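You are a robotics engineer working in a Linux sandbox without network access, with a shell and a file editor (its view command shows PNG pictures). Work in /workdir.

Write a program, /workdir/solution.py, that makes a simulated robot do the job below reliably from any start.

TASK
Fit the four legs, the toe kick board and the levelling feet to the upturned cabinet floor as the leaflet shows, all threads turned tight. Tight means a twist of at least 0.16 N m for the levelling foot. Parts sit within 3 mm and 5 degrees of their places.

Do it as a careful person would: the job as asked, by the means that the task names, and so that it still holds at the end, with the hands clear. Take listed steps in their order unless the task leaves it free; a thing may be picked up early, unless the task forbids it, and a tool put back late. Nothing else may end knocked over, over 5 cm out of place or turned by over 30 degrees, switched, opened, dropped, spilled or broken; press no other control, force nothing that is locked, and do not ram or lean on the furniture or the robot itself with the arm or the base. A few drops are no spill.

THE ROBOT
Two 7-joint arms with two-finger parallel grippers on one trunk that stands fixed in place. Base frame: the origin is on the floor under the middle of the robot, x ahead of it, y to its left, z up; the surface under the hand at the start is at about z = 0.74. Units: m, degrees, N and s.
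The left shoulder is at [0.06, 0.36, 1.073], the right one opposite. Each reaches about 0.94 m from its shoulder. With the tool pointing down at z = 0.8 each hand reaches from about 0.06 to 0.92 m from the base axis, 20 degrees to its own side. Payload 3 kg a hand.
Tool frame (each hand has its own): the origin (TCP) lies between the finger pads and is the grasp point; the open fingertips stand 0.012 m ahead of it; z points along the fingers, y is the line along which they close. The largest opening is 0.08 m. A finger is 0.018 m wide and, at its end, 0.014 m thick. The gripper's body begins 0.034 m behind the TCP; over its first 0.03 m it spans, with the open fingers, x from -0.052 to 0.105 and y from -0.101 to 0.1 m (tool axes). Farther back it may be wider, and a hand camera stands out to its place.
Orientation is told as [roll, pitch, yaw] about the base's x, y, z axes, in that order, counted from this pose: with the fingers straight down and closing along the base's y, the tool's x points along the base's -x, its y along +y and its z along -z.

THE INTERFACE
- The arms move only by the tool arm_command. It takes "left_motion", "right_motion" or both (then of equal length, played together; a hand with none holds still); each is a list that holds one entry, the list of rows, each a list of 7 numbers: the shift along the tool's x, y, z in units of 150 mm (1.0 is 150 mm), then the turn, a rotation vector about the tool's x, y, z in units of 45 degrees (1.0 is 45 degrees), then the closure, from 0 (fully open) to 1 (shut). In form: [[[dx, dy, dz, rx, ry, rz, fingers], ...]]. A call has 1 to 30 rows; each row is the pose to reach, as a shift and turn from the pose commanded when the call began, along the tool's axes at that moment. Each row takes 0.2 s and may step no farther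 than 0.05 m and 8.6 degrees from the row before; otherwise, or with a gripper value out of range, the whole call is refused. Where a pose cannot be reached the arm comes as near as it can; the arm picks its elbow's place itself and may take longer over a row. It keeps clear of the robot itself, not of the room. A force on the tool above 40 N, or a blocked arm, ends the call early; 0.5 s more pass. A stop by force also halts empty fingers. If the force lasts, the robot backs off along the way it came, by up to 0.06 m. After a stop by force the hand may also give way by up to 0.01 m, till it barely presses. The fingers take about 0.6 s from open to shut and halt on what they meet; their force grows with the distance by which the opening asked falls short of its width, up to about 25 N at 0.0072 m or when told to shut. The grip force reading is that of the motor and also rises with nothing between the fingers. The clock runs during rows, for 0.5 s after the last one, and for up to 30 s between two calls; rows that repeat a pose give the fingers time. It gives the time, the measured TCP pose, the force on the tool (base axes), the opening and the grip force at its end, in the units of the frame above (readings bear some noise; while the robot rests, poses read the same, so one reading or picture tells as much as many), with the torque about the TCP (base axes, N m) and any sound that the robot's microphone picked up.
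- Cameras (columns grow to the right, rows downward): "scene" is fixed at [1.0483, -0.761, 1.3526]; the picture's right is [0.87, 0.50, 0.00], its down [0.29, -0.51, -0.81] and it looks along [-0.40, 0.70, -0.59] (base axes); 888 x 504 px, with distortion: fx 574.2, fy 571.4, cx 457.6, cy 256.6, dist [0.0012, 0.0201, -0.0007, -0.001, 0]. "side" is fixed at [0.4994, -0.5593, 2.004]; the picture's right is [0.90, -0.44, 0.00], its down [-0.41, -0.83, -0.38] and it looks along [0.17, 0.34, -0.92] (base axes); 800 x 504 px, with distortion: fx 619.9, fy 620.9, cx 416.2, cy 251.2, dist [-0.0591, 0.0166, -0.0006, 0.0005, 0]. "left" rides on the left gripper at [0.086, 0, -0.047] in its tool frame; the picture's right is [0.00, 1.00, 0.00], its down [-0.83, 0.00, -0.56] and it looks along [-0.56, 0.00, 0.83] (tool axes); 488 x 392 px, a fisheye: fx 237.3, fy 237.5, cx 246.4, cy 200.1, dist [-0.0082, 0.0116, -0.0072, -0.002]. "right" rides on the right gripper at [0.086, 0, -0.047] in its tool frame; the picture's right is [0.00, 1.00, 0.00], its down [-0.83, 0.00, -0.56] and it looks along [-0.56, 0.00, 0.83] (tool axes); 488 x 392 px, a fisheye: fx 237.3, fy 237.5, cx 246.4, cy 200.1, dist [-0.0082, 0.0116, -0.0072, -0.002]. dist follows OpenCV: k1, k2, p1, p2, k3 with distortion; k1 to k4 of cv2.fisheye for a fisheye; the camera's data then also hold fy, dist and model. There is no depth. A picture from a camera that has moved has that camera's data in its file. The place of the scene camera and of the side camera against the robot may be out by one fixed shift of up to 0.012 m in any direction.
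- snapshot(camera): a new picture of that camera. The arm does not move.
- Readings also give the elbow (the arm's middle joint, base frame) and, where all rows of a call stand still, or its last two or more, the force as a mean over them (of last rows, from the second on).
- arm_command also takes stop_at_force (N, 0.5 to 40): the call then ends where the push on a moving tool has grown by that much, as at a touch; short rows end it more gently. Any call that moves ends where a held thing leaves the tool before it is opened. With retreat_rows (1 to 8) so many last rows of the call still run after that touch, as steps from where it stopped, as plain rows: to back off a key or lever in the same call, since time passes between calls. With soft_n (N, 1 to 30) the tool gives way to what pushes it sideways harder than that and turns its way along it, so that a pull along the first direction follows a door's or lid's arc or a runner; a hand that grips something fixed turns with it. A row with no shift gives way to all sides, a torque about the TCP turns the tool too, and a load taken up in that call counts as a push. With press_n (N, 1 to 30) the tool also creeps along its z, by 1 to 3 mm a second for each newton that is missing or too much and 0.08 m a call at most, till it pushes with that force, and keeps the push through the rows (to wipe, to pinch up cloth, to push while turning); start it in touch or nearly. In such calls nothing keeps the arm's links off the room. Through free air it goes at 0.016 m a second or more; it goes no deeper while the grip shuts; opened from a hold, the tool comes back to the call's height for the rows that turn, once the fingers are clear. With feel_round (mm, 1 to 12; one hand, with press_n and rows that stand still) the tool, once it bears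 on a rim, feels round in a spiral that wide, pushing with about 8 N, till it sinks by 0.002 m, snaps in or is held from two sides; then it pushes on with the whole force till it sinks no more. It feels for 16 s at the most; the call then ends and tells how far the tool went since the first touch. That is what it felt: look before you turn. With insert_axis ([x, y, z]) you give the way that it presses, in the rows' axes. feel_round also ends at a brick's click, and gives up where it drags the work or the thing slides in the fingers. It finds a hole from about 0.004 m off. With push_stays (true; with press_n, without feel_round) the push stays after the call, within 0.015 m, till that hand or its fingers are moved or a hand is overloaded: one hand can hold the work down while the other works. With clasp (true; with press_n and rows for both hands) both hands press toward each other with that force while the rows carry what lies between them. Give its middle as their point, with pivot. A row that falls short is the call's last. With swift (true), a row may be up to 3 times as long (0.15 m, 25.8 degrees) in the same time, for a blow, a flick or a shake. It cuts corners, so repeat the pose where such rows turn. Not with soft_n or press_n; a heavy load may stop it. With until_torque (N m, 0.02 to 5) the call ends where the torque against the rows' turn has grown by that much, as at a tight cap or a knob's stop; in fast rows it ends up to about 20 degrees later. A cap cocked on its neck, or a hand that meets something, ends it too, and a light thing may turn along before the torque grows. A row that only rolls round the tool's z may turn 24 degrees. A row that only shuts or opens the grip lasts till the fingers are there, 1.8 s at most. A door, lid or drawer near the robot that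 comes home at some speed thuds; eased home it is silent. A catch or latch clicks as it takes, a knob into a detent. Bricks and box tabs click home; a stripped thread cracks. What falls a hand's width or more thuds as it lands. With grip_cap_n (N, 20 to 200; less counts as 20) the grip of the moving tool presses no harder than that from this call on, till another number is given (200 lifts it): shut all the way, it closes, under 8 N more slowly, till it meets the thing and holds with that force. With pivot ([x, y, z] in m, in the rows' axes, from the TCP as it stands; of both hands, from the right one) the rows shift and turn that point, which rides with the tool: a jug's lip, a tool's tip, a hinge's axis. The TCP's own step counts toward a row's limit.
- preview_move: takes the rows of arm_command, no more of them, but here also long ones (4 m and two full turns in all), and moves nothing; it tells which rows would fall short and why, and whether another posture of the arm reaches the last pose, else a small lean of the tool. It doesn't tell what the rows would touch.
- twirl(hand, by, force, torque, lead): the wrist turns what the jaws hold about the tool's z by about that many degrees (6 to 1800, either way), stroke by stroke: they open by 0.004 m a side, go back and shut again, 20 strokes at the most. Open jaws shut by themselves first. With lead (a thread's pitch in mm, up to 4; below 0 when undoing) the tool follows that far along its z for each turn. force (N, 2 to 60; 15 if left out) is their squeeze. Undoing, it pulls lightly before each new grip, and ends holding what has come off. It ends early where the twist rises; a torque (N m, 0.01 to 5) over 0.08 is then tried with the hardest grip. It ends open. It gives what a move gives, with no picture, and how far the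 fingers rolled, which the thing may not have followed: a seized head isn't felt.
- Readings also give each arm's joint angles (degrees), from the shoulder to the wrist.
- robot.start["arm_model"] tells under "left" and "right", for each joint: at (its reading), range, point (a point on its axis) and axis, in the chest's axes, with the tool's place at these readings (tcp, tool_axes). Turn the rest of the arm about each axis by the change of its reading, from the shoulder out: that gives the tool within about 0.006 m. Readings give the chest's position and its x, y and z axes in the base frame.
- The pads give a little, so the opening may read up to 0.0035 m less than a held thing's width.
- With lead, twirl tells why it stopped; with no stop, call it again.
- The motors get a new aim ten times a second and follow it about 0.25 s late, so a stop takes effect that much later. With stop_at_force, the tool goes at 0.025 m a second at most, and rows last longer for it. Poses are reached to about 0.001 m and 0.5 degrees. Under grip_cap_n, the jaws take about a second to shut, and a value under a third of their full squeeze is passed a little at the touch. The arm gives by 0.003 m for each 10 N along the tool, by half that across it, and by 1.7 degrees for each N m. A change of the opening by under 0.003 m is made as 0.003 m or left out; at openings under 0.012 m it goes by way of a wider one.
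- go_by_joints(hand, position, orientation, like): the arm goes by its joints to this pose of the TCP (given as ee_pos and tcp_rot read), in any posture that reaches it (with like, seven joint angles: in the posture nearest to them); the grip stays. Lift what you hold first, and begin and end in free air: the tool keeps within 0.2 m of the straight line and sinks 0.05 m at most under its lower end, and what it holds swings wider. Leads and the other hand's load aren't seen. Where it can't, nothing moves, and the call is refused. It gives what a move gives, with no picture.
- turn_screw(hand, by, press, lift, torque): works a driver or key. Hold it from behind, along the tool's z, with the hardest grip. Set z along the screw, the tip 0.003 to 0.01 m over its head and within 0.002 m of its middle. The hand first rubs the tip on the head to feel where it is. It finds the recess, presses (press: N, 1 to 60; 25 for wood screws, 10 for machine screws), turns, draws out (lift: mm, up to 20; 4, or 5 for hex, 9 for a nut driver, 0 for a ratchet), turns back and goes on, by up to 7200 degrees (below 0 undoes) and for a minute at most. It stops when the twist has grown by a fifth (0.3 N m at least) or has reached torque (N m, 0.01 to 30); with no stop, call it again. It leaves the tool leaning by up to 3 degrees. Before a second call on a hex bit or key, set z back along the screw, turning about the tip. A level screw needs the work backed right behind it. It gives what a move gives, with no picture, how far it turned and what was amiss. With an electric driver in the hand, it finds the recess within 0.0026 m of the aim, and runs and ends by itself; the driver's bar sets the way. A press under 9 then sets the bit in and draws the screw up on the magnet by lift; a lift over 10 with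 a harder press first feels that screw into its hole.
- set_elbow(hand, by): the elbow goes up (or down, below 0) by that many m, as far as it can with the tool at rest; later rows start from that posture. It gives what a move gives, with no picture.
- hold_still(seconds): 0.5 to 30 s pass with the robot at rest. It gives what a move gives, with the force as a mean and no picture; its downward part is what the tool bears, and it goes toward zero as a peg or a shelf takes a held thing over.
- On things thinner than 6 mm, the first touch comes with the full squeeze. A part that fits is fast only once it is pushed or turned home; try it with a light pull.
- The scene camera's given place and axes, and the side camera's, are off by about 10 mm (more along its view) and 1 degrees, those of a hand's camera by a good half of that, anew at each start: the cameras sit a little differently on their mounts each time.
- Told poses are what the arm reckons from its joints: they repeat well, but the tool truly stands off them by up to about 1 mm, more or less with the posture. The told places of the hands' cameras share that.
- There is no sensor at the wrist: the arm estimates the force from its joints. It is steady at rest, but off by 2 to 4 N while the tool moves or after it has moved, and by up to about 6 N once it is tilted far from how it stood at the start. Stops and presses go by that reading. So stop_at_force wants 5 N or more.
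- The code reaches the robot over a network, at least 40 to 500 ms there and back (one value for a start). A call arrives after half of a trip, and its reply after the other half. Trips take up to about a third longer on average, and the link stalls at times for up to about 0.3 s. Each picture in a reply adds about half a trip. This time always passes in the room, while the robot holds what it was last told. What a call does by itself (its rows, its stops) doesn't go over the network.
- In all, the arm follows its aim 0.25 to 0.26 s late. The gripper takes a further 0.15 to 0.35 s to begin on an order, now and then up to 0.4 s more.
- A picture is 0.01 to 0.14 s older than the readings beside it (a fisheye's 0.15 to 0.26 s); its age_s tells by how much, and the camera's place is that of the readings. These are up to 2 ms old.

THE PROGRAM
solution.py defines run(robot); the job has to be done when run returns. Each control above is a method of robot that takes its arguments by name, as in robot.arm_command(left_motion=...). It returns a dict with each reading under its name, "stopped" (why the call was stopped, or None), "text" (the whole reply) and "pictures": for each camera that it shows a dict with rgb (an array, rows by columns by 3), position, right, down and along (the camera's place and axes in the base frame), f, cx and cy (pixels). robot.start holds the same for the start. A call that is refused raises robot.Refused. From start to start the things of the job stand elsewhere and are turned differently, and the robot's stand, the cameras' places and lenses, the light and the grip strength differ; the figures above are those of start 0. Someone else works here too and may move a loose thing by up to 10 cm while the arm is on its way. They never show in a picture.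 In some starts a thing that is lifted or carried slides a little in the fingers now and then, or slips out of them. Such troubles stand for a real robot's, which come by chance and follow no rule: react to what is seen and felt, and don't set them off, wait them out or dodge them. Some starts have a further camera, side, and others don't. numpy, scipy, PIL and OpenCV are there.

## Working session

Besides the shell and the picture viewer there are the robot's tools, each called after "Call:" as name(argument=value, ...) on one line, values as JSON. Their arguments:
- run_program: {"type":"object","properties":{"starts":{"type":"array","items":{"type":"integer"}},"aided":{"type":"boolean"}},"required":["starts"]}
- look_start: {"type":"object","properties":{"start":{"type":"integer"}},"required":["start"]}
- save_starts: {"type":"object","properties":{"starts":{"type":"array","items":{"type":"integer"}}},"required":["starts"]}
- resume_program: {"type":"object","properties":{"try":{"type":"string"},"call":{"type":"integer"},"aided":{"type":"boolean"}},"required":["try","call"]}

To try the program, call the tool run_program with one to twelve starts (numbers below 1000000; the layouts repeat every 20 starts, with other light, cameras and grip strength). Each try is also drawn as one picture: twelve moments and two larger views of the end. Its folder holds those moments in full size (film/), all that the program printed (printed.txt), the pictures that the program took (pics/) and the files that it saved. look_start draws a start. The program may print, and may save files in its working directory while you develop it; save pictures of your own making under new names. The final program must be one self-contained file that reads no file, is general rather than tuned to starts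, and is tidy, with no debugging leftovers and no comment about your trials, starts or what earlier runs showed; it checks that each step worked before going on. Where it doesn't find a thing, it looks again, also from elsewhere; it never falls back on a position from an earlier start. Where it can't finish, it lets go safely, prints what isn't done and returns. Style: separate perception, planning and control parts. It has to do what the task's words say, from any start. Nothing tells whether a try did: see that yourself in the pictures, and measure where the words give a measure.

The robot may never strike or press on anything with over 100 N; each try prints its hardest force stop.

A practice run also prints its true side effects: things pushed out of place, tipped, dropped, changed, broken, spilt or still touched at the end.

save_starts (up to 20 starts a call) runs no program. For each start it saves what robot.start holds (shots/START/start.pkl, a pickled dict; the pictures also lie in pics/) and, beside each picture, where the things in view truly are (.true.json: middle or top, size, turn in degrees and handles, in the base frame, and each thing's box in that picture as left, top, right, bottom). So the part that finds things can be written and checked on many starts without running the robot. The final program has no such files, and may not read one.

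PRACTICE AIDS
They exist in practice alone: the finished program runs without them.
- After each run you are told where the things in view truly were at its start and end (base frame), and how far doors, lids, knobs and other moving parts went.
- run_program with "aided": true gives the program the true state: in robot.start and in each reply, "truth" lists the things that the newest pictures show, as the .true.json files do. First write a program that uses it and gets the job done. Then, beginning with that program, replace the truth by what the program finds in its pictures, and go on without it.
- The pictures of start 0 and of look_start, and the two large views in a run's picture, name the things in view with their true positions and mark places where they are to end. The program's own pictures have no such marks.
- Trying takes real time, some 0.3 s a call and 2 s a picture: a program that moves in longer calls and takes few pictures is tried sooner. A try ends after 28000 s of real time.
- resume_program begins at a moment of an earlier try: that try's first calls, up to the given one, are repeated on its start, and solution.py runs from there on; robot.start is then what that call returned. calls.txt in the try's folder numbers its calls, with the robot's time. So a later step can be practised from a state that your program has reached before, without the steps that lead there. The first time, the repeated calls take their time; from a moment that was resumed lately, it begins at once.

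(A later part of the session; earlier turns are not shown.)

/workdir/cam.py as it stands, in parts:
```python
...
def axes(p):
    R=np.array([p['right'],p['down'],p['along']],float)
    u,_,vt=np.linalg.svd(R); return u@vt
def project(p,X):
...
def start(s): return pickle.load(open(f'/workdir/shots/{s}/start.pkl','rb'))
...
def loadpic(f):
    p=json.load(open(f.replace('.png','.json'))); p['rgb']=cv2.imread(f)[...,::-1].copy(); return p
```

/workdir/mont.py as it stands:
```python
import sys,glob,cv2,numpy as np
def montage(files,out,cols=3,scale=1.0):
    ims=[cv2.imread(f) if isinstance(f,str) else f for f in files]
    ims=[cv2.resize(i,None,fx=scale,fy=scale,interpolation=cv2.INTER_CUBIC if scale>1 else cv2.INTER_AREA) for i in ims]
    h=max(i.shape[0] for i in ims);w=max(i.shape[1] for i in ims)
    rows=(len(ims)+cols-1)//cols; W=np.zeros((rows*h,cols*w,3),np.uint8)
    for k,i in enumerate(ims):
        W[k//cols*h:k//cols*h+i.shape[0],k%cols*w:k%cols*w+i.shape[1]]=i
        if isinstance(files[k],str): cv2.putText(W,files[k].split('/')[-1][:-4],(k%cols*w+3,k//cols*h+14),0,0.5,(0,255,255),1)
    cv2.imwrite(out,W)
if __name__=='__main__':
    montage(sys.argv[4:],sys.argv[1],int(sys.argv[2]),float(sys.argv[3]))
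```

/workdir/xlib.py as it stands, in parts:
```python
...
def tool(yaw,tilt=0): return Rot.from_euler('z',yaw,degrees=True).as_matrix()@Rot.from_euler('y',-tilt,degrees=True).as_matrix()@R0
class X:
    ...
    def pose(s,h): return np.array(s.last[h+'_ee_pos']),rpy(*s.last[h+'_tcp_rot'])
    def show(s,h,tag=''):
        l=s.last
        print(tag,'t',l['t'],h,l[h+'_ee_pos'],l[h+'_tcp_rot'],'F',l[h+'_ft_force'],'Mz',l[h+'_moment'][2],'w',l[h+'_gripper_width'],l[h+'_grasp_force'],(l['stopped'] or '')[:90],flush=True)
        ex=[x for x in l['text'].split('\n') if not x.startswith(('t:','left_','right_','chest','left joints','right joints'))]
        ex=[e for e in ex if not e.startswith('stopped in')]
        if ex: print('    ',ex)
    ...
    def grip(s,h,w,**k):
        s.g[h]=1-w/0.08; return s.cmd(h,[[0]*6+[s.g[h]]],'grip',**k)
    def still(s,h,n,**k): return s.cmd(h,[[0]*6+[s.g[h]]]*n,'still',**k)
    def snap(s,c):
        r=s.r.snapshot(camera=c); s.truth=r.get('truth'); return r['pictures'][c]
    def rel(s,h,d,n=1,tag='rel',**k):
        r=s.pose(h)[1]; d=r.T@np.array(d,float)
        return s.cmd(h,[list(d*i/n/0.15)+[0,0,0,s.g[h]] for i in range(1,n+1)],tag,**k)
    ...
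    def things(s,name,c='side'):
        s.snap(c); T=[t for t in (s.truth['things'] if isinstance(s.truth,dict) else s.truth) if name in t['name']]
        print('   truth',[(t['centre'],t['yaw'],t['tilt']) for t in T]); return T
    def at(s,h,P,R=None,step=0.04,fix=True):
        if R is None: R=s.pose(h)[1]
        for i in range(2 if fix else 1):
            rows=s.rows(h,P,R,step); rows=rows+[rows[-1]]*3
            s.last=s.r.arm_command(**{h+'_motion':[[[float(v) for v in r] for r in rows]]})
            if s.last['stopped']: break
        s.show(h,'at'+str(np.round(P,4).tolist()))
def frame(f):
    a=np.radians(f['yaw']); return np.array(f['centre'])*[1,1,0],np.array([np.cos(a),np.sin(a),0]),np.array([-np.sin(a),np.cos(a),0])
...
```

Call:
run_program(starts=[0], aided=true)

```text
start 0: the program ran to its end; ended at 161 s after 101 calls; force stops 0; side effects: cl kick is still touched; picture: runs/008_start0/film.png
truly, at the start (base frame, m): cabinet floor middle [0.773, -0.177, 0.76], turned -95.0 degrees; cabinet leg middle [0.655, 0.135, 0.798], turned -90.0 degrees; cabinet leg middle [0.725, 0.135, 0.798], turned -90.0 degrees; cabinet leg middle [0.795, 0.135, 0.798], turned -90.0 degrees; cabinet leg middle [0.865, 0.135, 0.798], turned -90.0 degrees; toe kick board middle [0.76, -0.472, 0.794], turned -180.0 degrees; levelling foot middle [0.655, 0.065, 0.765], turned -90.0 degrees; levelling foot middle [0.725, 0.065, 0.765], turned -90.0 degrees; levelling foot middle [0.795, 0.065, 0.765], turned -90.0 degrees; levelling foot middle [0.865, 0.065, 0.765], turned -90.0 degrees
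truly, at the end (base frame, m): cabinet floor middle [0.7, -0.212, 0.76], turned -90.0 degrees; cabinet leg middle [0.775, -0.317, 0.808], turned -90.0 degrees; cabinet leg middle [0.625, -0.317, 0.808], turned -90.0 degrees; cabinet leg middle [0.776, -0.107, 0.808], turned -90.0 degrees; cabinet leg middle [0.625, -0.106, 0.808], turned -90.0 degrees; toe kick board middle [0.672, -0.399, 0.932], turned -90.0 degrees; levelling foot middle [0.655, 0.065, 0.765], turned -90.0 degrees; levelling foot middle [0.725, 0.065, 0.765], turned -90.0 degrees; levelling foot middle [0.795, 0.065, 0.765], turned -90.0 degrees; levelling foot middle [0.865, 0.065, 0.765], turned -90.0 degrees
[0.0, -14.8, -19.8] F [0.2, 1.4, 0.3] Mz 0.0 w 0.08 0.0 
at[0.865, 0.135, 0.822] t 118.1 left [0.8654, 0.135, 0.8222] [0.0, -14.9, -19.8] F [-0.4, 0.5, 0.1] Mz -0.19 w 0.08 0.0 
grip t 119.9 left [0.8655, 0.1349, 0.822] [0.0, -14.9, -19.8] F [-0.5, 1.2, 0.6] Mz -0.14 w 0.0335 24.7 
rel t 121.6 left [0.8652, 0.135, 0.8464] [0.0, -14.9, -19.8] F [0.5, 0.2, -0.4] Mz 0.14 w 0.0335 25.2 
at[0.865, 0.135, 0.94] t 123.4 left [0.8638, 0.1352, 0.94] [0.0, -15.3, -19.8] F [-0.4, 0.2, -0.9] Mz 0.15 w 0.0335 25.1 
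at[0.625, -0.106, 0.94] t 126.5 left [0.6249, -0.1061, 0.9399] [0.0, -14.7, -20.2] F [-0.4, 0.4, -0.2] Mz 0.02 w 0.0335 25.1 
at[0.625, -0.106, 0.865] t 129.6 left [0.6247, -0.1059, 0.8645] [0.1, -15.2, -20.2] F [0.1, 1.4, -0.5] Mz -0.02 w 0.0335 24.8 
rel t 132.2 left [0.6259, -0.1065, 0.832] [0.1, -15.3, -20.2] F [0.3, 1.0, 0.5] Mz 0.07 w 0.0335 24.8 stopped in row 3 (left hand): the force on the tool changed by as much as was asked; the c
rel t 133.7 left [0.6261, -0.1067, 0.8319] [0.0, -15.2, -20.1] F [0.2, 1.6, 1.5] Mz 0.26 w 0.0335 25.1 stopped in row 2 (left hand): the force on the tool changed by as much as was asked; the c
rel t 134.5 left [0.6253, -0.1062, 0.838] [-0.1, -15.6, -20.0] F [3.2, -0.8, -2.6] Mz 0.18 w 0.0335 24.9 
grip t 136.0 left [0.6249, -0.1065, 0.8385] [0.1, -15.1, -20.2] F [-0.2, 1.1, 1.2] Mz -0.05 w 0.08 0.1 
rel t 137.4 left [0.6246, -0.1063, 0.9586] [0.1, -15.0, -20.2] F [0.2, 0.4, 1.1] Mz 0.14 w 0.08 0.0 
at[0.5, 0.45, 1.0] t 141.7 left [0.5003, 0.4503, 0.9994] [-0.1, 0.0, -0.2] F [0.0, -0.2, -0.3] Mz 0.03 w 0.08 0.1 
   truth [([0.7, -0.212, 0.76], -90.0, 0)]
   truth [([0.775, -0.317, 0.808], -90.0, 0), ([0.625, -0.317, 0.808], -90.0, 0), ([0.776, -0.107, 0.808], -90.0, 0), ([0.625, -0.106, 0.808], -90.0, 0)]
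at[0.76, -0.5, 0.92] t 146.4 right [0.7602, -0.4996, 0.9199] [0.3, 0.1, 0.1] F [-0.6, 1.3, 0.0] Mz -0.11 w 0.08 0.2 
at[0.76, -0.5, 0.822] t 149.9 right [0.7605, -0.5002, 0.8223] [-0.1, 0.1, 0.1] F [1.8, 0.3, 1.8] Mz -0.05 w 0.08 0.0 
grip t 151.8 right [0.76, -0.5003, 0.822] [-0.1, 0.1, 0.1] F [0.9, 0.4, 1.1] Mz -0.08 w 0.0121 25.3 
rel t 153.7 right [0.7596, -0.5004, 0.8517] [-0.1, 0.1, 0.1] F [0.5, 1.4, -1.9] Mz 0.03 w 0.0121 25.3 
at[0.76, -0.5, 0.95] t 155.6 right [0.7598, -0.5003, 0.9503] [-0.1, 0.1, 0.1] F [-0.3, 0.2, -3.0] Mz -0.06 w 0.0121 25.4 
at[0.7, -0.4, 0.96] t 160.9 right [0.6999, -0.4001, 0.9596] [-0.1, 0.0, 89.7] F [0.1, -0.6, -2.4] Mz -0.08 w 0.0121 25.1 
   truth [([0.672, -0.399, 0.932], -90.0, 0)]
```

```bash
cd /workdir; sed -n '17,26p' runs/008_start0/printed.txt | cut -c1-130; python3 mont.py pics/m.png 3 1.1 $(ls runs/008_start0/pics/*.png | grep -v 000_ | grep -v scene | tail -6)
```

```text
rel t 41.8 right [0.7765, -0.3175, 0.8319] [0.0, 0.1, 0.0] F [-0.9, 2.1, 0.3] Mz 0.0 w 0.0341 25.7 stopped in row 3 (right hand): 
rel t 43.2 right [0.7775, -0.3173, 0.8319] [0.0, 0.0, 0.0] F [-0.8, 1.5, 2.2] Mz 0.05 w 0.0341 24.9 stopped in row 2 (right hand):
rel t 44.1 right [0.7772, -0.3175, 0.843] [0.0, 0.1, 0.0] F [-0.8, -0.2, -2.4] Mz -0.23 w 0.0341 24.4 
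rel t 45.0 right [0.7771, -0.3174, 0.8451] [0.0, 0.1, 0.0] F [-0.8, -0.3, -1.6] Mz -0.19 w 0.0341 25.0 
rel t 45.8 right [0.7769, -0.3175, 0.8469] [0.0, 0.1, 0.0] F [-1.0, -0.5, -1.5] Mz -0.16 w 0.0341 25.2 
rel t 46.6 right [0.777, -0.3176, 0.849] [0.0, 0.1, 0.0] F [-0.7, -0.1, -1.2] Mz -0.03 w 0.0341 24.9 
   truth [([0.776, -0.317, 0.825], -90.0, 1), ([0.725, 0.135, 0.798], -90.0, 0), ([0.795, 0.135, 0.798], -90.0, 0), ([0.865, 0.135
rel t 48.4 right [0.7773, -0.3174, 0.8318] [0.0, -0.1, 0.0] F [-1.7, -0.1, 3.2] Mz 0.11 w 0.0341 24.6 
grip t 50.4 right [0.7772, -0.3175, 0.8317] [0.0, 0.1, 0.0] F [-0.8, -0.2, -0.2] Mz 0.13 w 0.08 0.1 
rel t 51.9 right [0.7769, -0.3182, 0.9495] [0.0, 0.0, 0.0] F [-0.3, 0.6, -0.6] Mz -0.09 w 0.08 0.0 
```

View /workdir/pics/m.png

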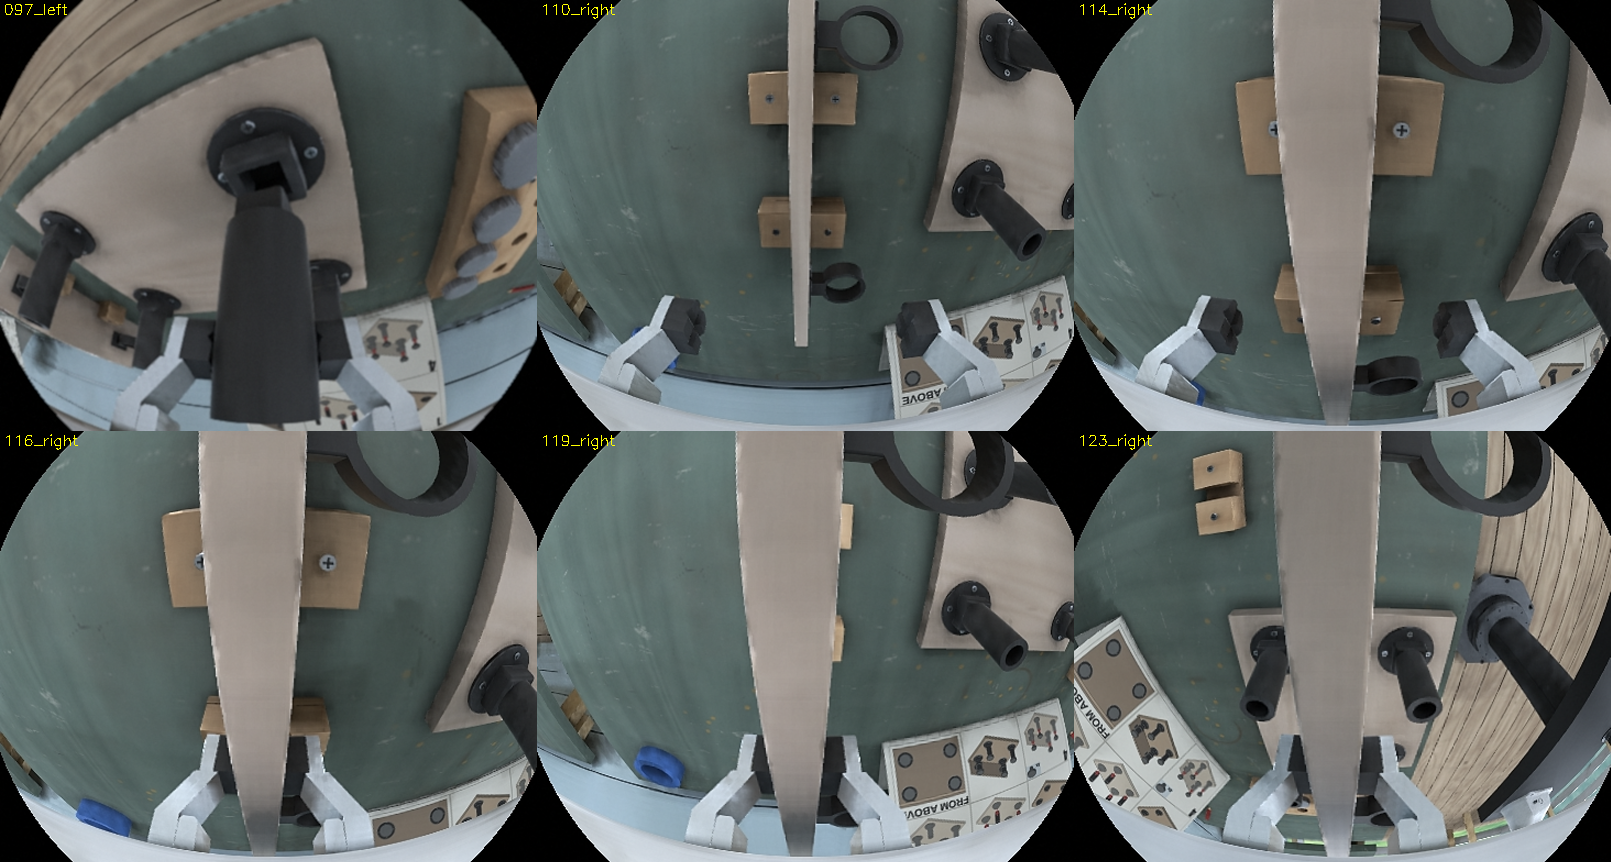

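```bash
cd /workdir
cat > fit0.py <<'EOF'
from cam import *
from scipy.spatial.transform import Rotation as Rot
from scipy.optimize import least_squares
from scipy.ndimage import map_coordinates, gaussian_filter
def adj(p,c):
    q=dict(p); A=axes(p); q['position']=np.array(p['position'])+A.T@c[:3]; A=Rot.from_rotvec(c[3:]).as_matrix().T@A
    q['right'],q['down'],q['along']=A; return q
def circ(c,r,z,n=40):
    a=np.arange(n)*2*np.pi/n; u=np.stack([np.cos(a),np.sin(a),0*a],1)
    return np.array([c[0],c[1],z])+r*u,u
def sil(c,r,z0,z1,cam):
    P,u=circ(c,r,z1); near=((np.array(cam)-P)*u).sum(1)>0
    P[near,2]=z0; return P,u
def seg(a,b,u,n=12):
    t=np.linspace(.08,.92,n)[:,None]; return np.array(a)*(1-t)+np.array(b)*t,np.tile(u,(n,1))
def fit(pics,model,x0,prior,ws=(10,6,3,2,2),out=None):
    x=np.array(x0,float); G=[gaussian_filter(np.log(p['rgb'][...,0].astype(float)+10),0.7) for p in pics]
    for w in ws:
        obs=[]
        for i,(p,g) in enumerate(zip(pics,G)):
            q,P,U,S=model(x,i,p); uv=project(q,P); T=np.cross(U,[0,0,1.]); t=project(q,P+1e-4*T)-uv; n=np.stack([t[:,1],-t[:,0]],1); n/=np.linalg.norm(n,axis=1)[:,None]
            n*=np.sign(((project(q,P+1e-4*U)-uv)*n).sum(1))[:,None]
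            s=np.arange(-w-1,w+1.01,.25); pts=uv[:,None]+s[None,:,None]*n[:,None]
            pr=np.exp(map_coordinates(g,[pts[...,1],pts[...,0]],order=1,mode='nearest')); d=(pr[:,4:]-pr[:,:-4])*S[:,None]; k=d.argmax(1); ok=(d.max(1)>4)&(k>0)&(k<d.shape[1]-1)
            ok&=(np.hypot(uv[:,0]-244,uv[:,1]-196)<225)&(uv[:,1]<270)&(uv[:,1]>4)
            obs.append((ok,uv+s[2:-2][k][:,None]*n,n))
        def res(x):
            r=[]
            for i,(p,(ok,e,n)) in enumerate(zip(pics,obs)):
                q,P,U,S=model(x,i,p); r.append(((project(q,P)-e)*n).sum(1)[ok])
            return np.concatenate(r+[(x-x0)/prior*0.3])
        o=least_squares(res,x,loss='cauchy',f_scale=max(.4,w/6),x_scale=prior); x=o.x
    print('n',len(o.fun),'med',np.median(abs(o.fun)))
    if out:
        ims=[]
        for i,p in enumerate(pics):
            im=cv2.resize(p['rgb'],None,fx=2,fy=2,interpolation=cv2.INTER_CUBIC); q,P,U,S=model(x,i,p)
            for u,k in zip(project(q,P),obs[i][0]): cv2.circle(im,tuple(int(v) for v in (u*2+.5)*4),3,(255,255,0) if k else (255,0,0),-1,cv2.LINE_AA,2)
            ims.append(im[:600,100:876,::-1])
        import mont; mont.montage(ims,out,2)
    return x
def pack(q,F): return q,np.vstack([f[0][0] for f in F]),np.vstack([f[0][1] for f in F]),np.concatenate([np.full(len(f[0][0]),f[1]) for f in F])
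if __name__=='__main__':
    np.set_printoptions(precision=4,suppress=True,linewidth=150)
    pics=[loadpic(f'runs/005_start0/pics/{n}_right.png') for n in('000','007','010','013','028')]
    pics[0]=start(0)['pictures']['right']
    def model(x,i,p):
        q=adj(p,x[:6]); cx,cy,a,z,sx,sy,r,th,hx,hy=x[6:]
        ex=np.array([np.cos(a),np.sin(a),0]);ey=np.array([-np.sin(a),np.cos(a),0]);c=np.array([cx,cy,z]);F=[]
        for u in(-1,1):
            for v in(-1,1): F.append((sil(c+u*sx*ex+v*sy*ey,r,z,z+th,q['position']),1))
            F.append((seg(c+u*hx*ex-hy*ey,c+u*hx*ex+hy*ey,u*ex,25),-1));F.append((seg(c+u*hy*ey-hx*ex,c+u*hy*ey+hx*ex,u*ey,25),-1))
        return pack(q,F)
    x0=[0]*6+[.773,-.177,np.radians(-95),.758,.105,.075,.034,.003,.152,.13]
    x=fit(pics,model,x0,np.array([.005]*3+[.01]*3+[.01,.01,.02,.003,.001,.001,.003,.002,.0005,.0005])); print(x[:6],x[6:]); cal=x[:6]
    pics=[loadpic(f'runs/005_start0/pics/{n}_right.png') for n in('010','013')]+[loadpic(f'runs/008_start0/pics/{n}_right.png') for n in('110','114')]
    def model(x,i,p):
        q=adj(p,cal); cx,cy,zt,off,sx,ro,ri,z0,z1=x; F=[]; X=np.array([1.,0,0]);Y=np.array([0,1.,0]); c=np.array([cx,cy,zt])
        for u in(-1,1):
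            r=c+u*sx*X+off*Y
            P,U=sil(r,ro,z0,z1,q['position']); k=U[:,1]>-.4; F.append(((P[k],U[k]),1))
            P,U=circ(r,ri,z1); far=((q['position']-P)*U).sum(1)<0; P[far,2]=z0; F.append(((P,U),-1))
            F.append((seg(c+u*.152*X-.006*Y,c+u*.152*X+.006*Y,u*X,5),-1))
            if i>1 or u<0: F.append((seg(c+u*.006*Y-.152*X,c+u*.006*Y+.152*X,u*Y,25),-1))
        return pack(q,F)
    print(fit(pics,model,[.76,-.5,.84,.0395,.105,.0225,.018,.785,.80],np.full(9,.005),ws=(10,8,6,4,3,2,2),out='pics/m.png'))
EOF
python3 fit0.py
```

```text
n 744 med 0.2538761499389768
[ 0.0029  0.0043 -0.0008  0.0088  0.0066 -0.0092] [ 0.776  -0.178  -1.6646  0.7573  0.1059  0.0756  0.0339  0.005   0.1531  0.1328]
n 349 med 0.254576236338368
[ 0.7608 -0.5005  0.8432  0.0397  0.1041  0.0213  0.0175  0.7914  0.8072]
```

View /workdir/pics/m.png

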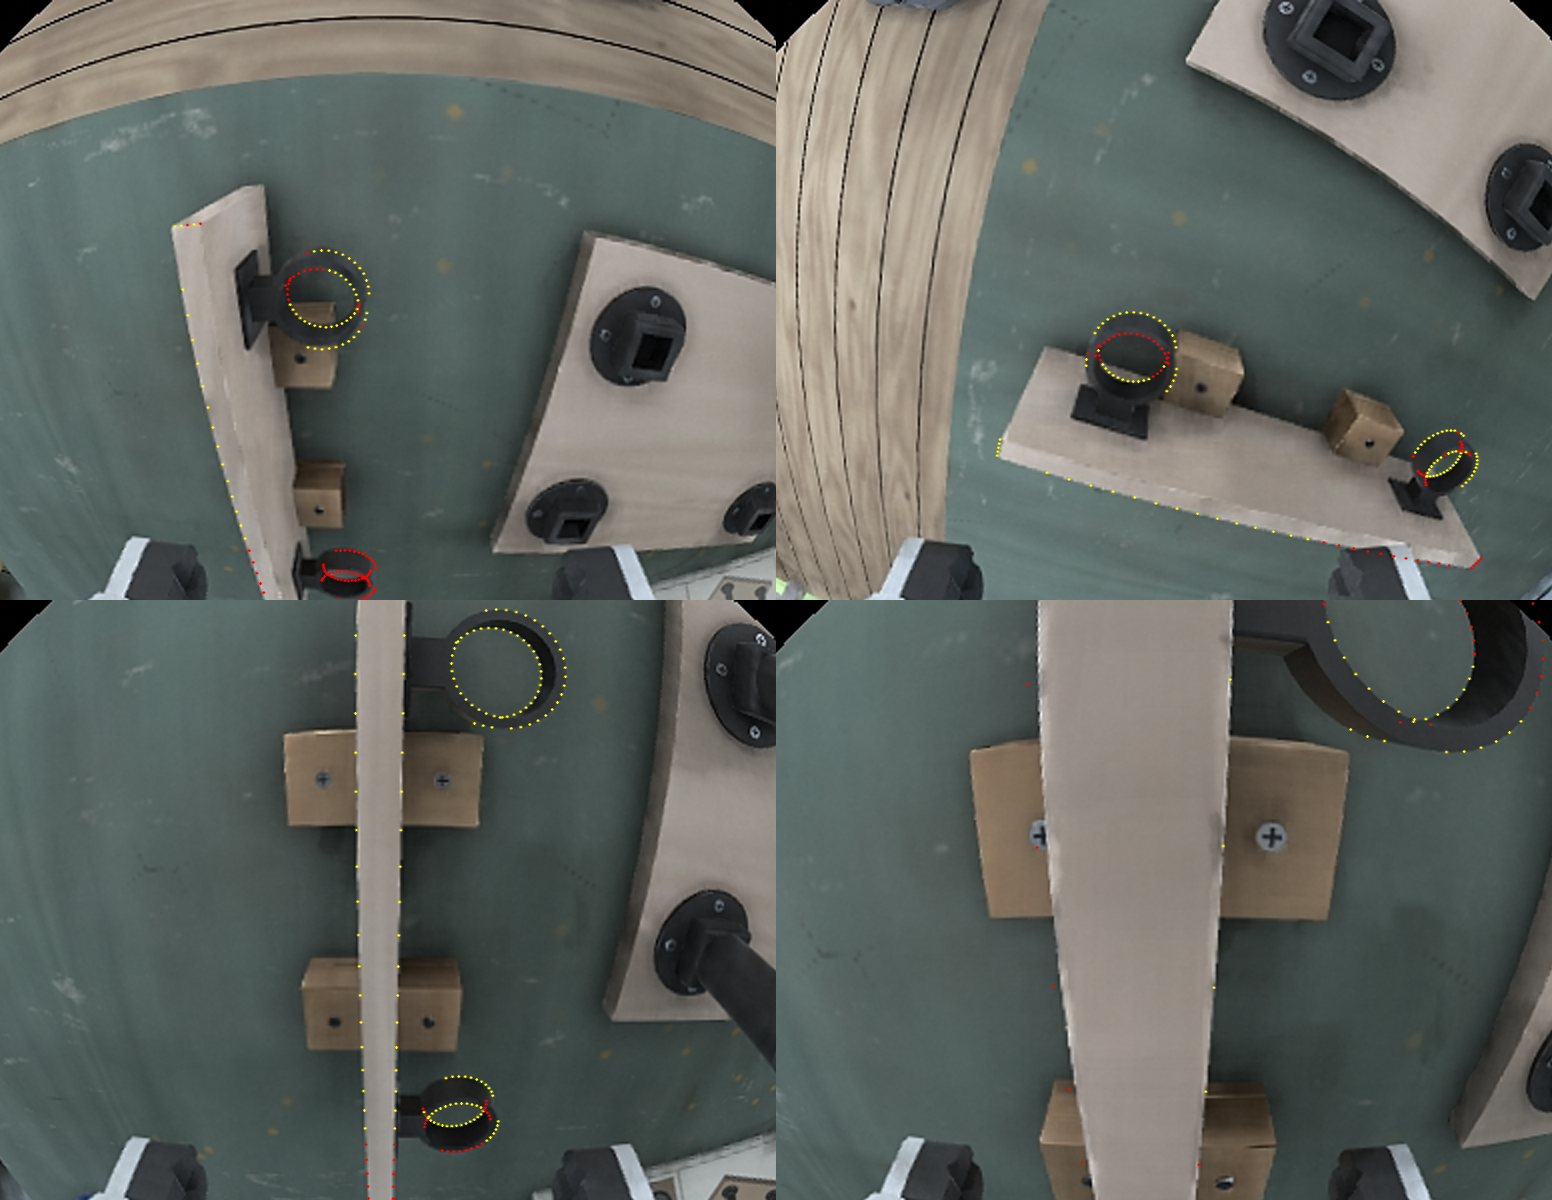

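```bash
cd /workdir
cat > exp4.py <<'EOF'
def run(robot):
    x=X(robot); h=Rr
    x.at(h,[0.8155,-0.212,0.93],tool(90)); x.snap(h); x.at(h,[0.8155,-0.212,0.895],tool(90)); x.snap(h)
    x.rel(h,[0,0,-0.075],3,stop_at_force=7); x.things('board','scene'); x.snap(h)
    if x.pose(h)[0][2]>0.84:
        x.still(h,3,press_n=6,feel_round=4); x.rel(h,[0,0,-0.075],3,stop_at_force=7); x.things('board','scene')
    x.grip(h,0.04); x.rel(h,[0,0,0.1],3); x.grip(h,0.08); x.snap(h); x.things('board','scene')
    x.at(h,[0.655,0.065,0.93],tool(0),fix=False); x.at(h,[0.655,0.065,0.83]); x.snap(h); x.at(h,[0.655,0.065,0.7835]); x.grip(h,0); x.snap(h)
    x.rel(h,[0,0,0.03],5); x.at(h,[0.655,0.065,0.93],fix=False); x.snap(h)
    s=np.array([0.625,-0.317,0]); x.at(h,s+0.93*Z,fix=False); x.at(h,s+0.90*Z); x.snap(h)
    x.rel(h,[0,0,-0.04],3,stop_at_force=6); x.snap(h); x.things('foot','scene')
    for i in range(3):
        x.last=robot.twirl(hand=h,by=720,force=20,torque=0.25,lead=2); x.show(h,'twirl'); x.things('foot','scene'); x.snap(h)
EOF
cat xlib.py exp4.py > solution.py
```

```text
(no output)
```

Call:
resume_program(try="008_start0", call=99, aided=true)

```text
start 0: the program ran to its end; ended at 310 s after 41 calls; force stops 0; side effects: none; picture: runs/009_start0/film.png
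truly, at the start (base frame, m): cabinet floor middle [0.773, -0.177, 0.76], turned -95.0 degrees; cabinet leg middle [0.655, 0.135, 0.798], turned -90.0 degrees; cabinet leg middle [0.725, 0.135, 0.798], turned -90.0 degrees; cabinet leg middle [0.795, 0.135, 0.798], turned -90.0 degrees; cabinet leg middle [0.865, 0.135, 0.798], turned -90.0 degrees; toe kick board middle [0.76, -0.472, 0.794], turned -180.0 degrees; levelling foot middle [0.655, 0.065, 0.765], turned -90.0 degrees; levelling foot middle [0.725, 0.065, 0.765], turned -90.0 degrees; levelling foot middle [0.795, 0.065, 0.765], turned -90.0 degrees; levelling foot middle [0.865, 0.065, 0.765], turned -90.0 degrees
truly, at the end (base frame, m): cabinet floor middle [0.7, -0.212, 0.76], turned -90.0 degrees; cabinet leg middle [0.776, -0.317, 0.808], turned -90.0 degrees; cabinet leg middle [0.625, -0.317, 0.808], turned -90.0 degrees; cabinet leg middle [0.776, -0.107, 0.808], turned -90.0 degrees; cabinet leg middle [0.625, -0.107, 0.808], turned -90.0 degrees; toe kick board middle [0.789, -0.211, 0.804], turned -90.0 degrees; levelling foot middle [0.625, -0.317, 0.848], turned -89.0 degrees; levelling foot middle [0.725, 0.065, 0.765], turned -90.0 degrees; levelling foot middle [0.795, 0.065, 0.765], turned -90.0 degrees; levelling foot middle [0.865, 0.065, 0.765], turned -90.0 degrees
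[-0.3, 0.3, 89.9] F [-0.2, 0.6, 0.2] Mz -0.21 w 0.08 0.0 
   truth [([0.789, -0.211, 0.804], -90.0, 0)]
at[0.655, 0.065, 0.93] t 180.2 right [0.6561, 0.0654, 0.9308] [0.2, 0.1, -0.3] F [1.2, 1.8, -1.8] Mz -0.23 w 0.08 0.1 
at[0.655, 0.065, 0.83] t 183.5 right [0.6551, 0.0653, 0.83] [0.2, 0.1, -0.2] F [0.3, 1.3, 0.1] Mz 0.06 w 0.08 0.1 
at[0.655, 0.065, 0.7835] t 186.8 right [0.6549, 0.0646, 0.7836] [0.2, 0.1, -0.2] F [-0.3, 0.1, 0.6] Mz -0.08 w 0.08 0.0 
grip t 188.8 right [0.6547, 0.0649, 0.7836] [0.2, 0.1, -0.2] F [-0.5, -0.5, 0.8] Mz 0.04 w 0.0484 24.7 
rel t 190.7 right [0.655, 0.065, 0.814] [0.2, 0.1, -0.3] F [-0.3, -1.1, 0.6] Mz -0.2 w 0.0484 25.2 
at[0.655, 0.065, 0.93] t 192.5 right [0.6549, 0.0657, 0.929] [0.2, 0.1, -0.2] F [-0.9, -0.2, 0.4] Mz -0.29 w 0.0484 24.9 
at[0.625, -0.317, 0.93] t 196.0 right [0.6246, -0.3172, 0.9311] [0.2, 0.1, -0.2] F [0.4, -0.4, 0.3] Mz -0.09 w 0.0484 24.7 
at[0.625, -0.317, 0.9] t 198.9 right [0.625, -0.3168, 0.9004] [0.2, 0.1, -0.2] F [0.3, 1.4, -0.6] Mz -0.06 w 0.0484 24.9 
rel t 201.0 right [0.6254, -0.317, 0.8788] [0.2, 0.1, -0.2] F [-0.4, 1.5, -0.3] Mz 0.06 w 0.0484 24.6 stopped in row 3 (right hand): the force on the tool changed by as much as was asked; the 
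   truth [([0.626, -0.317, 0.86], -90.0, 0), ([0.725, 0.065, 0.765], -90.0, 0), ([0.795, 0.065, 0.765], -90.0, 0), ([0.865, 0.065, 0.765], -90.0, 0)]
twirl t 256.0 right [0.625, -0.3164, 0.8732] [0.5, 0.1, -0.6] F [-0.2, 2.1, 1.1] Mz 0.01 w 0.0732 0.1 
     ['fingers rolled: 720.0', 'strokes: 6']
   truth [([0.625, -0.317, 0.852], -88.0, 0), ([0.725, 0.065, 0.765], -90.0, 0), ([0.795, 0.065, 0.765], -90.0, 0), ([0.865, 0.065, 0.765], -90.0, 0)]
twirl t 295.6 right [0.625, -0.3187, 0.8712] [0.3, 0.4, 53.2] F [1.5, 0.4, 0.0] Mz -0.06 w 0.0728 0.0 the twist at the wrist rose to the torque asked for
     ['fingers rolled: 339.0', 'strokes: 5', 'stopped: the twist at the wrist rose to the torque asked for']
   truth [([0.625, -0.317, 0.848], -86.0, 0), ([0.725, 0.065, 0.765], -90.0, 0), ([0.795, 0.065, 0.765], -90.0, 0), ([0.865, 0.065, 0.765], -90.0, 0)]
twirl t 309.4 right [0.625, -0.3188, 0.8713] [0.3, 0.3, 43.9] F [-0.3, 1.7, 1.3] Mz -0.05 w 0.0725 0.1 the twist at the wrist rose to the torque asked for
     ['fingers rolled: 2.0', 'strokes: 2', 'stopped: the twist at the wrist rose to the torque asked for']
   truth [([0.625, -0.317, 0.848], -89.0, 0), ([0.725, 0.065, 0.765], -90.0, 0), ([0.795, 0.065, 0.765], -90.0, 0), ([0.865, 0.065, 0.765], -90.0, 0)]
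```

```bash
cd /workdir; sed -n '1,9p' runs/009_start0/printed.txt | cut -c1-130; python3 mont.py pics/m.png 4 0.85 $(ls runs/009_start0/pics/*.png | grep -v 000_ | grep -v scene | tail -12| head -11) $(ls runs/009_start0/pics/*right.png | tail -1)
```

```text
at[0.8155, -0.212, 0.93] t 164.8 right [0.8155, -0.2125, 0.9304] [0.2, 0.0, 90.1] F [-0.3, 0.1, -2.3] Mz -0.1 w 0.0121 24.9 
at[0.8155, -0.212, 0.895] t 167.9 right [0.8162, -0.2116, 0.8949] [0.1, 0.2, 89.7] F [-1.1, 0.8, -1.8] Mz -0.05 w 0.0121 25.0 
rel t 171.9 right [0.8165, -0.2126, 0.8318] [-0.1, -0.1, 89.8] F [0.1, 0.5, -2.9] Mz 0.11 w 0.0121 24.7 stopped in row 3 (right ha
   truth [([0.789, -0.212, 0.804], -90.0, 0)]
grip t 173.6 right [0.816, -0.2118, 0.8321] [-0.1, -0.1, 89.9] F [0.5, 0.7, -0.5] Mz -0.04 w 0.04 0.1 
rel t 174.8 right [0.8156, -0.2115, 0.9315] [-0.3, 0.3, 89.9] F [-0.4, 0.4, 0.2] Mz 0.0 w 0.04 0.1 
grip t 176.1 right [0.8156, -0.2114, 0.932] [-0.3, 0.3, 89.9] F [-0.2, 0.6, 0.2] Mz -0.21 w 0.08 0.0 
   truth [([0.789, -0.211, 0.804], -90.0, 0)]
at[0.655, 0.065, 0.93] t 180.2 right [0.6561, 0.0654, 0.9308] [0.2, 0.1, -0.3] F [1.2, 1.8, -1.8] Mz -0.23 w 0.08 0.1 
```

View /workdir/pics/m.png

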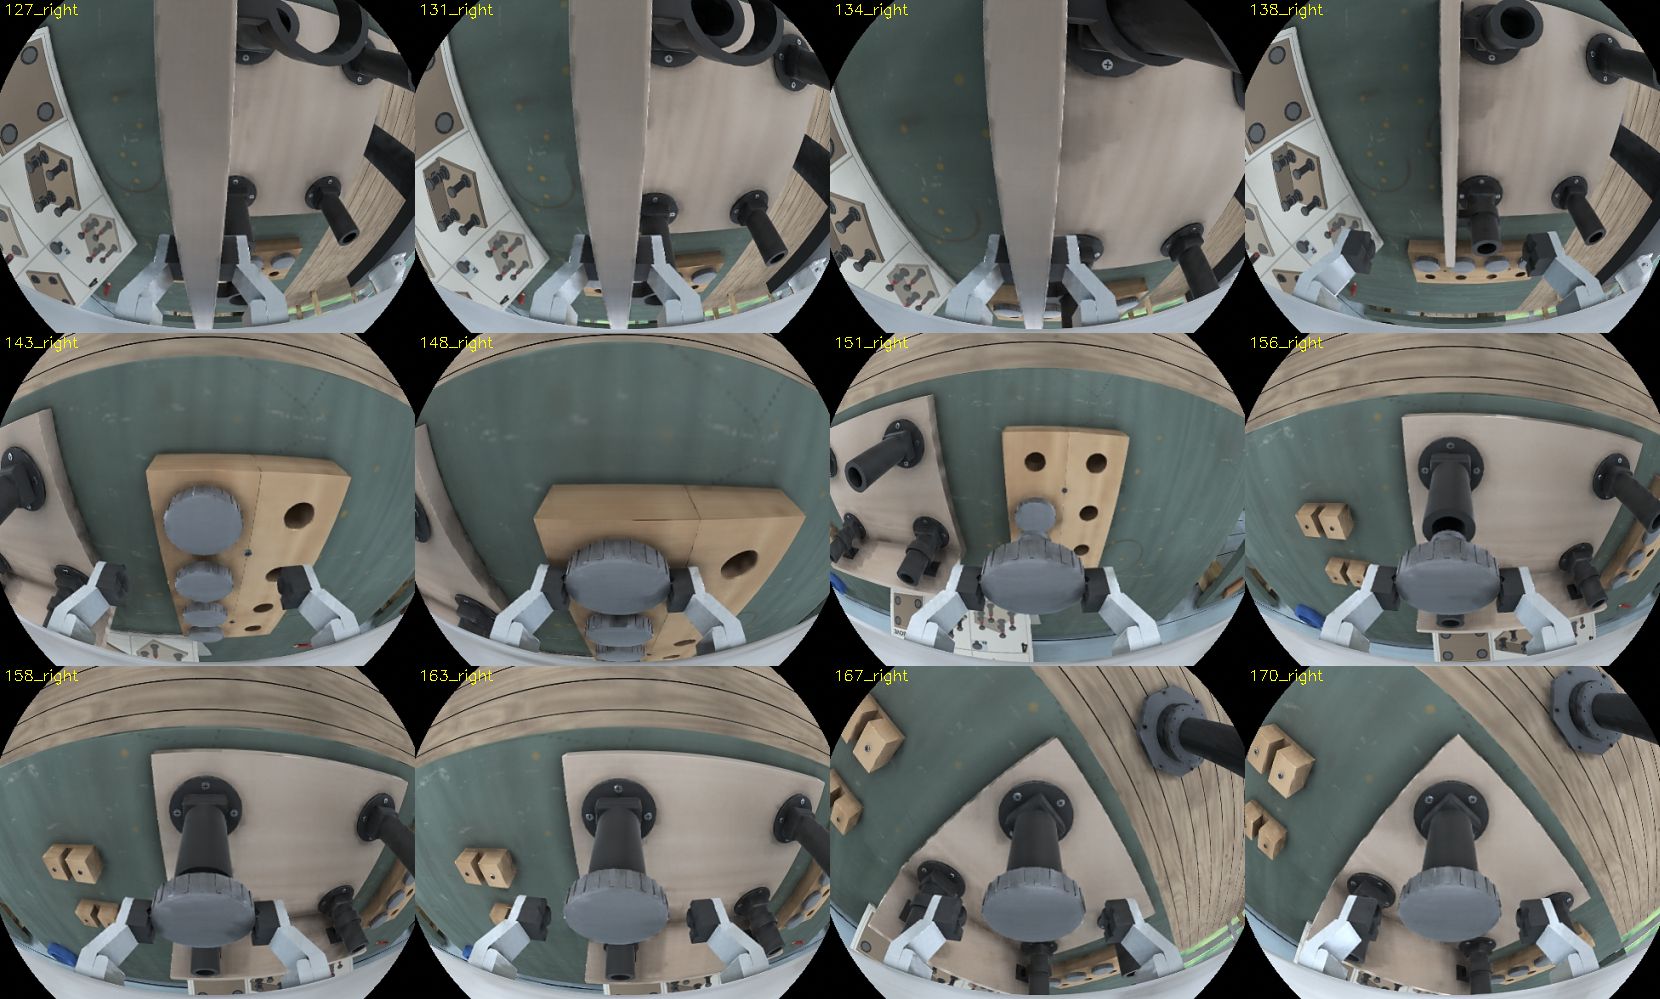

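```bash
cd /workdir
cat > exp5.py <<'EOF'
import json
LOG=[]
def see(x,h,tag):
    r=x.r.snapshot(camera=h); T=r['truth']; p,R=x.pose(h)
    LOG.append(dict(tag=tag,h=h,pic=r['pictures'][h],truth=T,p=p,R=R,w=x.last[h+'_gripper_width'],t=x.last['t']))
    return T
def get(T,n): return [t for t in T if n in t['name']]
def held(x,h,n,tag):
    T=get(see(x,h,tag),n); p,R=x.pose(h)
    if not T: print('##',tag,'unseen',x.last[h+'_gripper_width']); return None
    t=min(T,key=lambda t:np.linalg.norm(t['centre']-p)); d=np.array(t['centre'])-p
    print('##',tag,'t',x.last['t'],np.round(d*1000,1),t['yaw'],t['tilt'],'w',x.last[h+'_gripper_width']); return t
def nearest(T,n,P): return min(get(T,n),key=lambda t:np.linalg.norm(np.array(t['centre'][:2])-P[:2]))
def floor(x,h,tag,f=None):
    F=get(see(x,h,tag),'floor'); f=F[0] if F else f; print('##',tag,'floor',f['centre'],f['yaw']); return f
PARK={L:[0.5,0.45,1.05],Rr:[0.5,-0.45,1.05]}
def run(robot):
    try: job(robot)
    finally: pickle.dump(LOG,open('log.pkl','wb'))
def job(robot):
    x=X(robot)
    x.at(L,PARK[L],fix=False)
    f=get(robot.start['truth'],'floor')[0]; print('## start floor',f['centre'],f['yaw'])
    for P,y in (([0.66,-0.2,0.98],0),([0.72,-0.18,0.93],90),([0.72,-0.25,0.93],-75)):
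        x.at(Rr,P,tool(y),fix=False); f=floor(x,Rr,'cal',f)
    c,ex,ey=frame(f); s=c+0.105*ex-0.075*ey
    x.at(Rr,s+0.87*Z,tool(f['yaw']+90),fix=False); f=floor(x,Rr,'predrag',f); c,ex,ey=frame(f); s=c+0.105*ex-0.075*ey
    x.at(Rr,s+0.778*Z,tool(f['yaw']+90),fix=False); x.grip(Rr,0)
    x.at(Rr,[0.625,-0.315,0.778],tool(0),step=0.01)
    x.grip(Rr,0.08); x.at(Rr,[0.625,-0.315,0.93],fix=False); f=floor(x,Rr,'dragged',f)
    for k,(h,xl,hd,tl,sx,sy) in enumerate([(Rr,0.655,0,0,1,1),(Rr,0.725,25,14,1,-1),(L,0.795,-20,15,-1,1),(L,0.865,-20,15,-1,-1)]):
        if k==2:
            for P,y in (([0.6,-0.08,0.96],0),([0.66,-0.06,0.93],-90),([0.62,-0.12,0.93],45)):
                x.at(L,P,tool(y),fix=False); f=floor(x,L,'cal',f)
            x.at(L,[0.62,0.1,0.95],tool(0),fix=False); see(x,L,'rack')
        x.at(h,[xl,0.135,0.94],tool(hd,tl),fix=False); x.at(h,[xl,0.135,0.88]); t=held(x,h,'leg',f'leg{k} pre'); xl,yl,_=t['centre']
        x.at(h,[xl,yl,0.822],step=0.025); x.grip(h,0)
        x.rel(h,[0,0,0.025],5); x.at(h,[xl,yl,0.94],fix=False); held(x,h,'leg',f'leg{k} lifted')
        c,ex,ey=frame(f);s=c+sx*0.105*ex+sy*0.075*ey; R=tool(hd+f['yaw']+90,tl)
        x.at(h,s+0.94*Z,R,fix=False); t=held(x,h,'leg',f'leg{k} carried'); f=(get(LOG[-1]['truth'],'floor') or [f])[0]; print('##',f['centre'],f['yaw'])
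        if x.last[h+'_gripper_width']>0.02:
            c,ex,ey=frame(f);s=c+sx*0.105*ex+sy*0.075*ey; d=np.array(t['centre'])-x.pose(h)[0]
            x.at(h,s+0.84*Z-d,tool(hd+f['yaw']+90,tl)); held(x,h,'leg',f'leg{k} hover')
            x.rel(h,[0,0,-0.05],3,stop_at_force=6)
        x.grip(h,0.08); x.rel(h,[0,0,0.1],4); held(x,h,'leg',f'leg{k} done')
        if k%2: x.at(h,PARK[h],tool(0),fix=False)
    h=Rr
    x.at(h,[0.68,-0.44,0.95],tool(0),fix=False); b=held(x,h,'board','board look'); f=(get(LOG[-1]['truth'],'floor') or [f])[0]
    x.at(h,[0.76,-0.5,0.9],tool(0)); b=held(x,h,'board','board pre'); bx,by,_=b['centre']
    x.at(h,[bx,by-0.028,0.822]); x.grip(h,0); x.rel(h,[0,0,0.03],5); x.at(h,[bx,by-0.028,0.95],fix=False); held(x,h,'board','board lifted')
    c,ex,ey=frame(f); s=c+0.1155*ey
    x.at(h,s+0.95*Z,tool(f['yaw']+180)); b=held(x,h,'board','board carried')
    if x.last[h+'_gripper_width']>0.006:
        x.at(h,s+0.90*Z); held(x,h,'board','board hover'); x.rel(h,[0,0,-0.08],3,stop_at_force=7)
    x.grip(h,0.04); x.rel(h,[0,0,0.1],3); x.grip(h,0.08); held(x,h,'board','board done')
    for k,(h,xl,hd,tl,sx,sy) in enumerate([(Rr,0.655,0,0,1,1),(Rr,0.725,0,0,1,-1),(L,0.795,0,0,-1,-1),(L,0.865,-22,22,-1,1)]):
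        x.at(h,[xl,0.065,0.93],tool(hd,tl),fix=False); x.at(h,[xl,0.065,0.84]); t=held(x,h,'foot',f'foot{k} pre'); xl,yl,_=t['centre']
        x.at(h,[xl,yl,0.7835+0.0001*tl],step=0.025); x.grip(h,0)
        x.rel(h,[0,0,0.03],5); x.at(h,[xl,yl,0.93],fix=False); held(x,h,'foot',f'foot{k} lifted')
        c,ex,ey=frame(f);s=c+sx*0.105*ex+sy*0.075*ey
        x.at(h,s+0.93*Z,fix=False); t=held(x,h,'foot',f'foot{k} carried'); f=(get(LOG[-1]['truth'],'floor') or [f])[0]; print('##',f['centre'],f['yaw'])
        if x.last[h+'_gripper_width']>0.02:
            s=np.array(nearest(LOG[-1]['truth'],'leg',s)['centre'])*[1,1,0]; d=np.array(t['centre'])-x.pose(h)[0]
            x.at(h,s+0.882*Z-d); held(x,h,'foot',f'foot{k} hover')
            x.rel(h,[0,0,-0.04],3,stop_at_force=6)
            if k==0: x.last=robot.twirl(hand=h,by=1500,force=20,torque=0.25,lead=4); x.show(h,'## twirl')
        x.grip(h,0.08); x.rel(h,[0,0,0.06],3); held(x,h,'foot',f'foot{k} done')
        if k%2: x.at(h,PARK[h],tool(0),fix=False)
EOF
cat xlib.py exp5.py > solution.py
cat >> solution.py <<'EOF'
_run=run
def run(robot):
    import io,contextlib
    b=io.StringIO()
    try:
        with contextlib.redirect_stdout(b): _run(robot)
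    finally: open('out.txt','w').write(b.getvalue())
EOF
```

```text
(no output)
```

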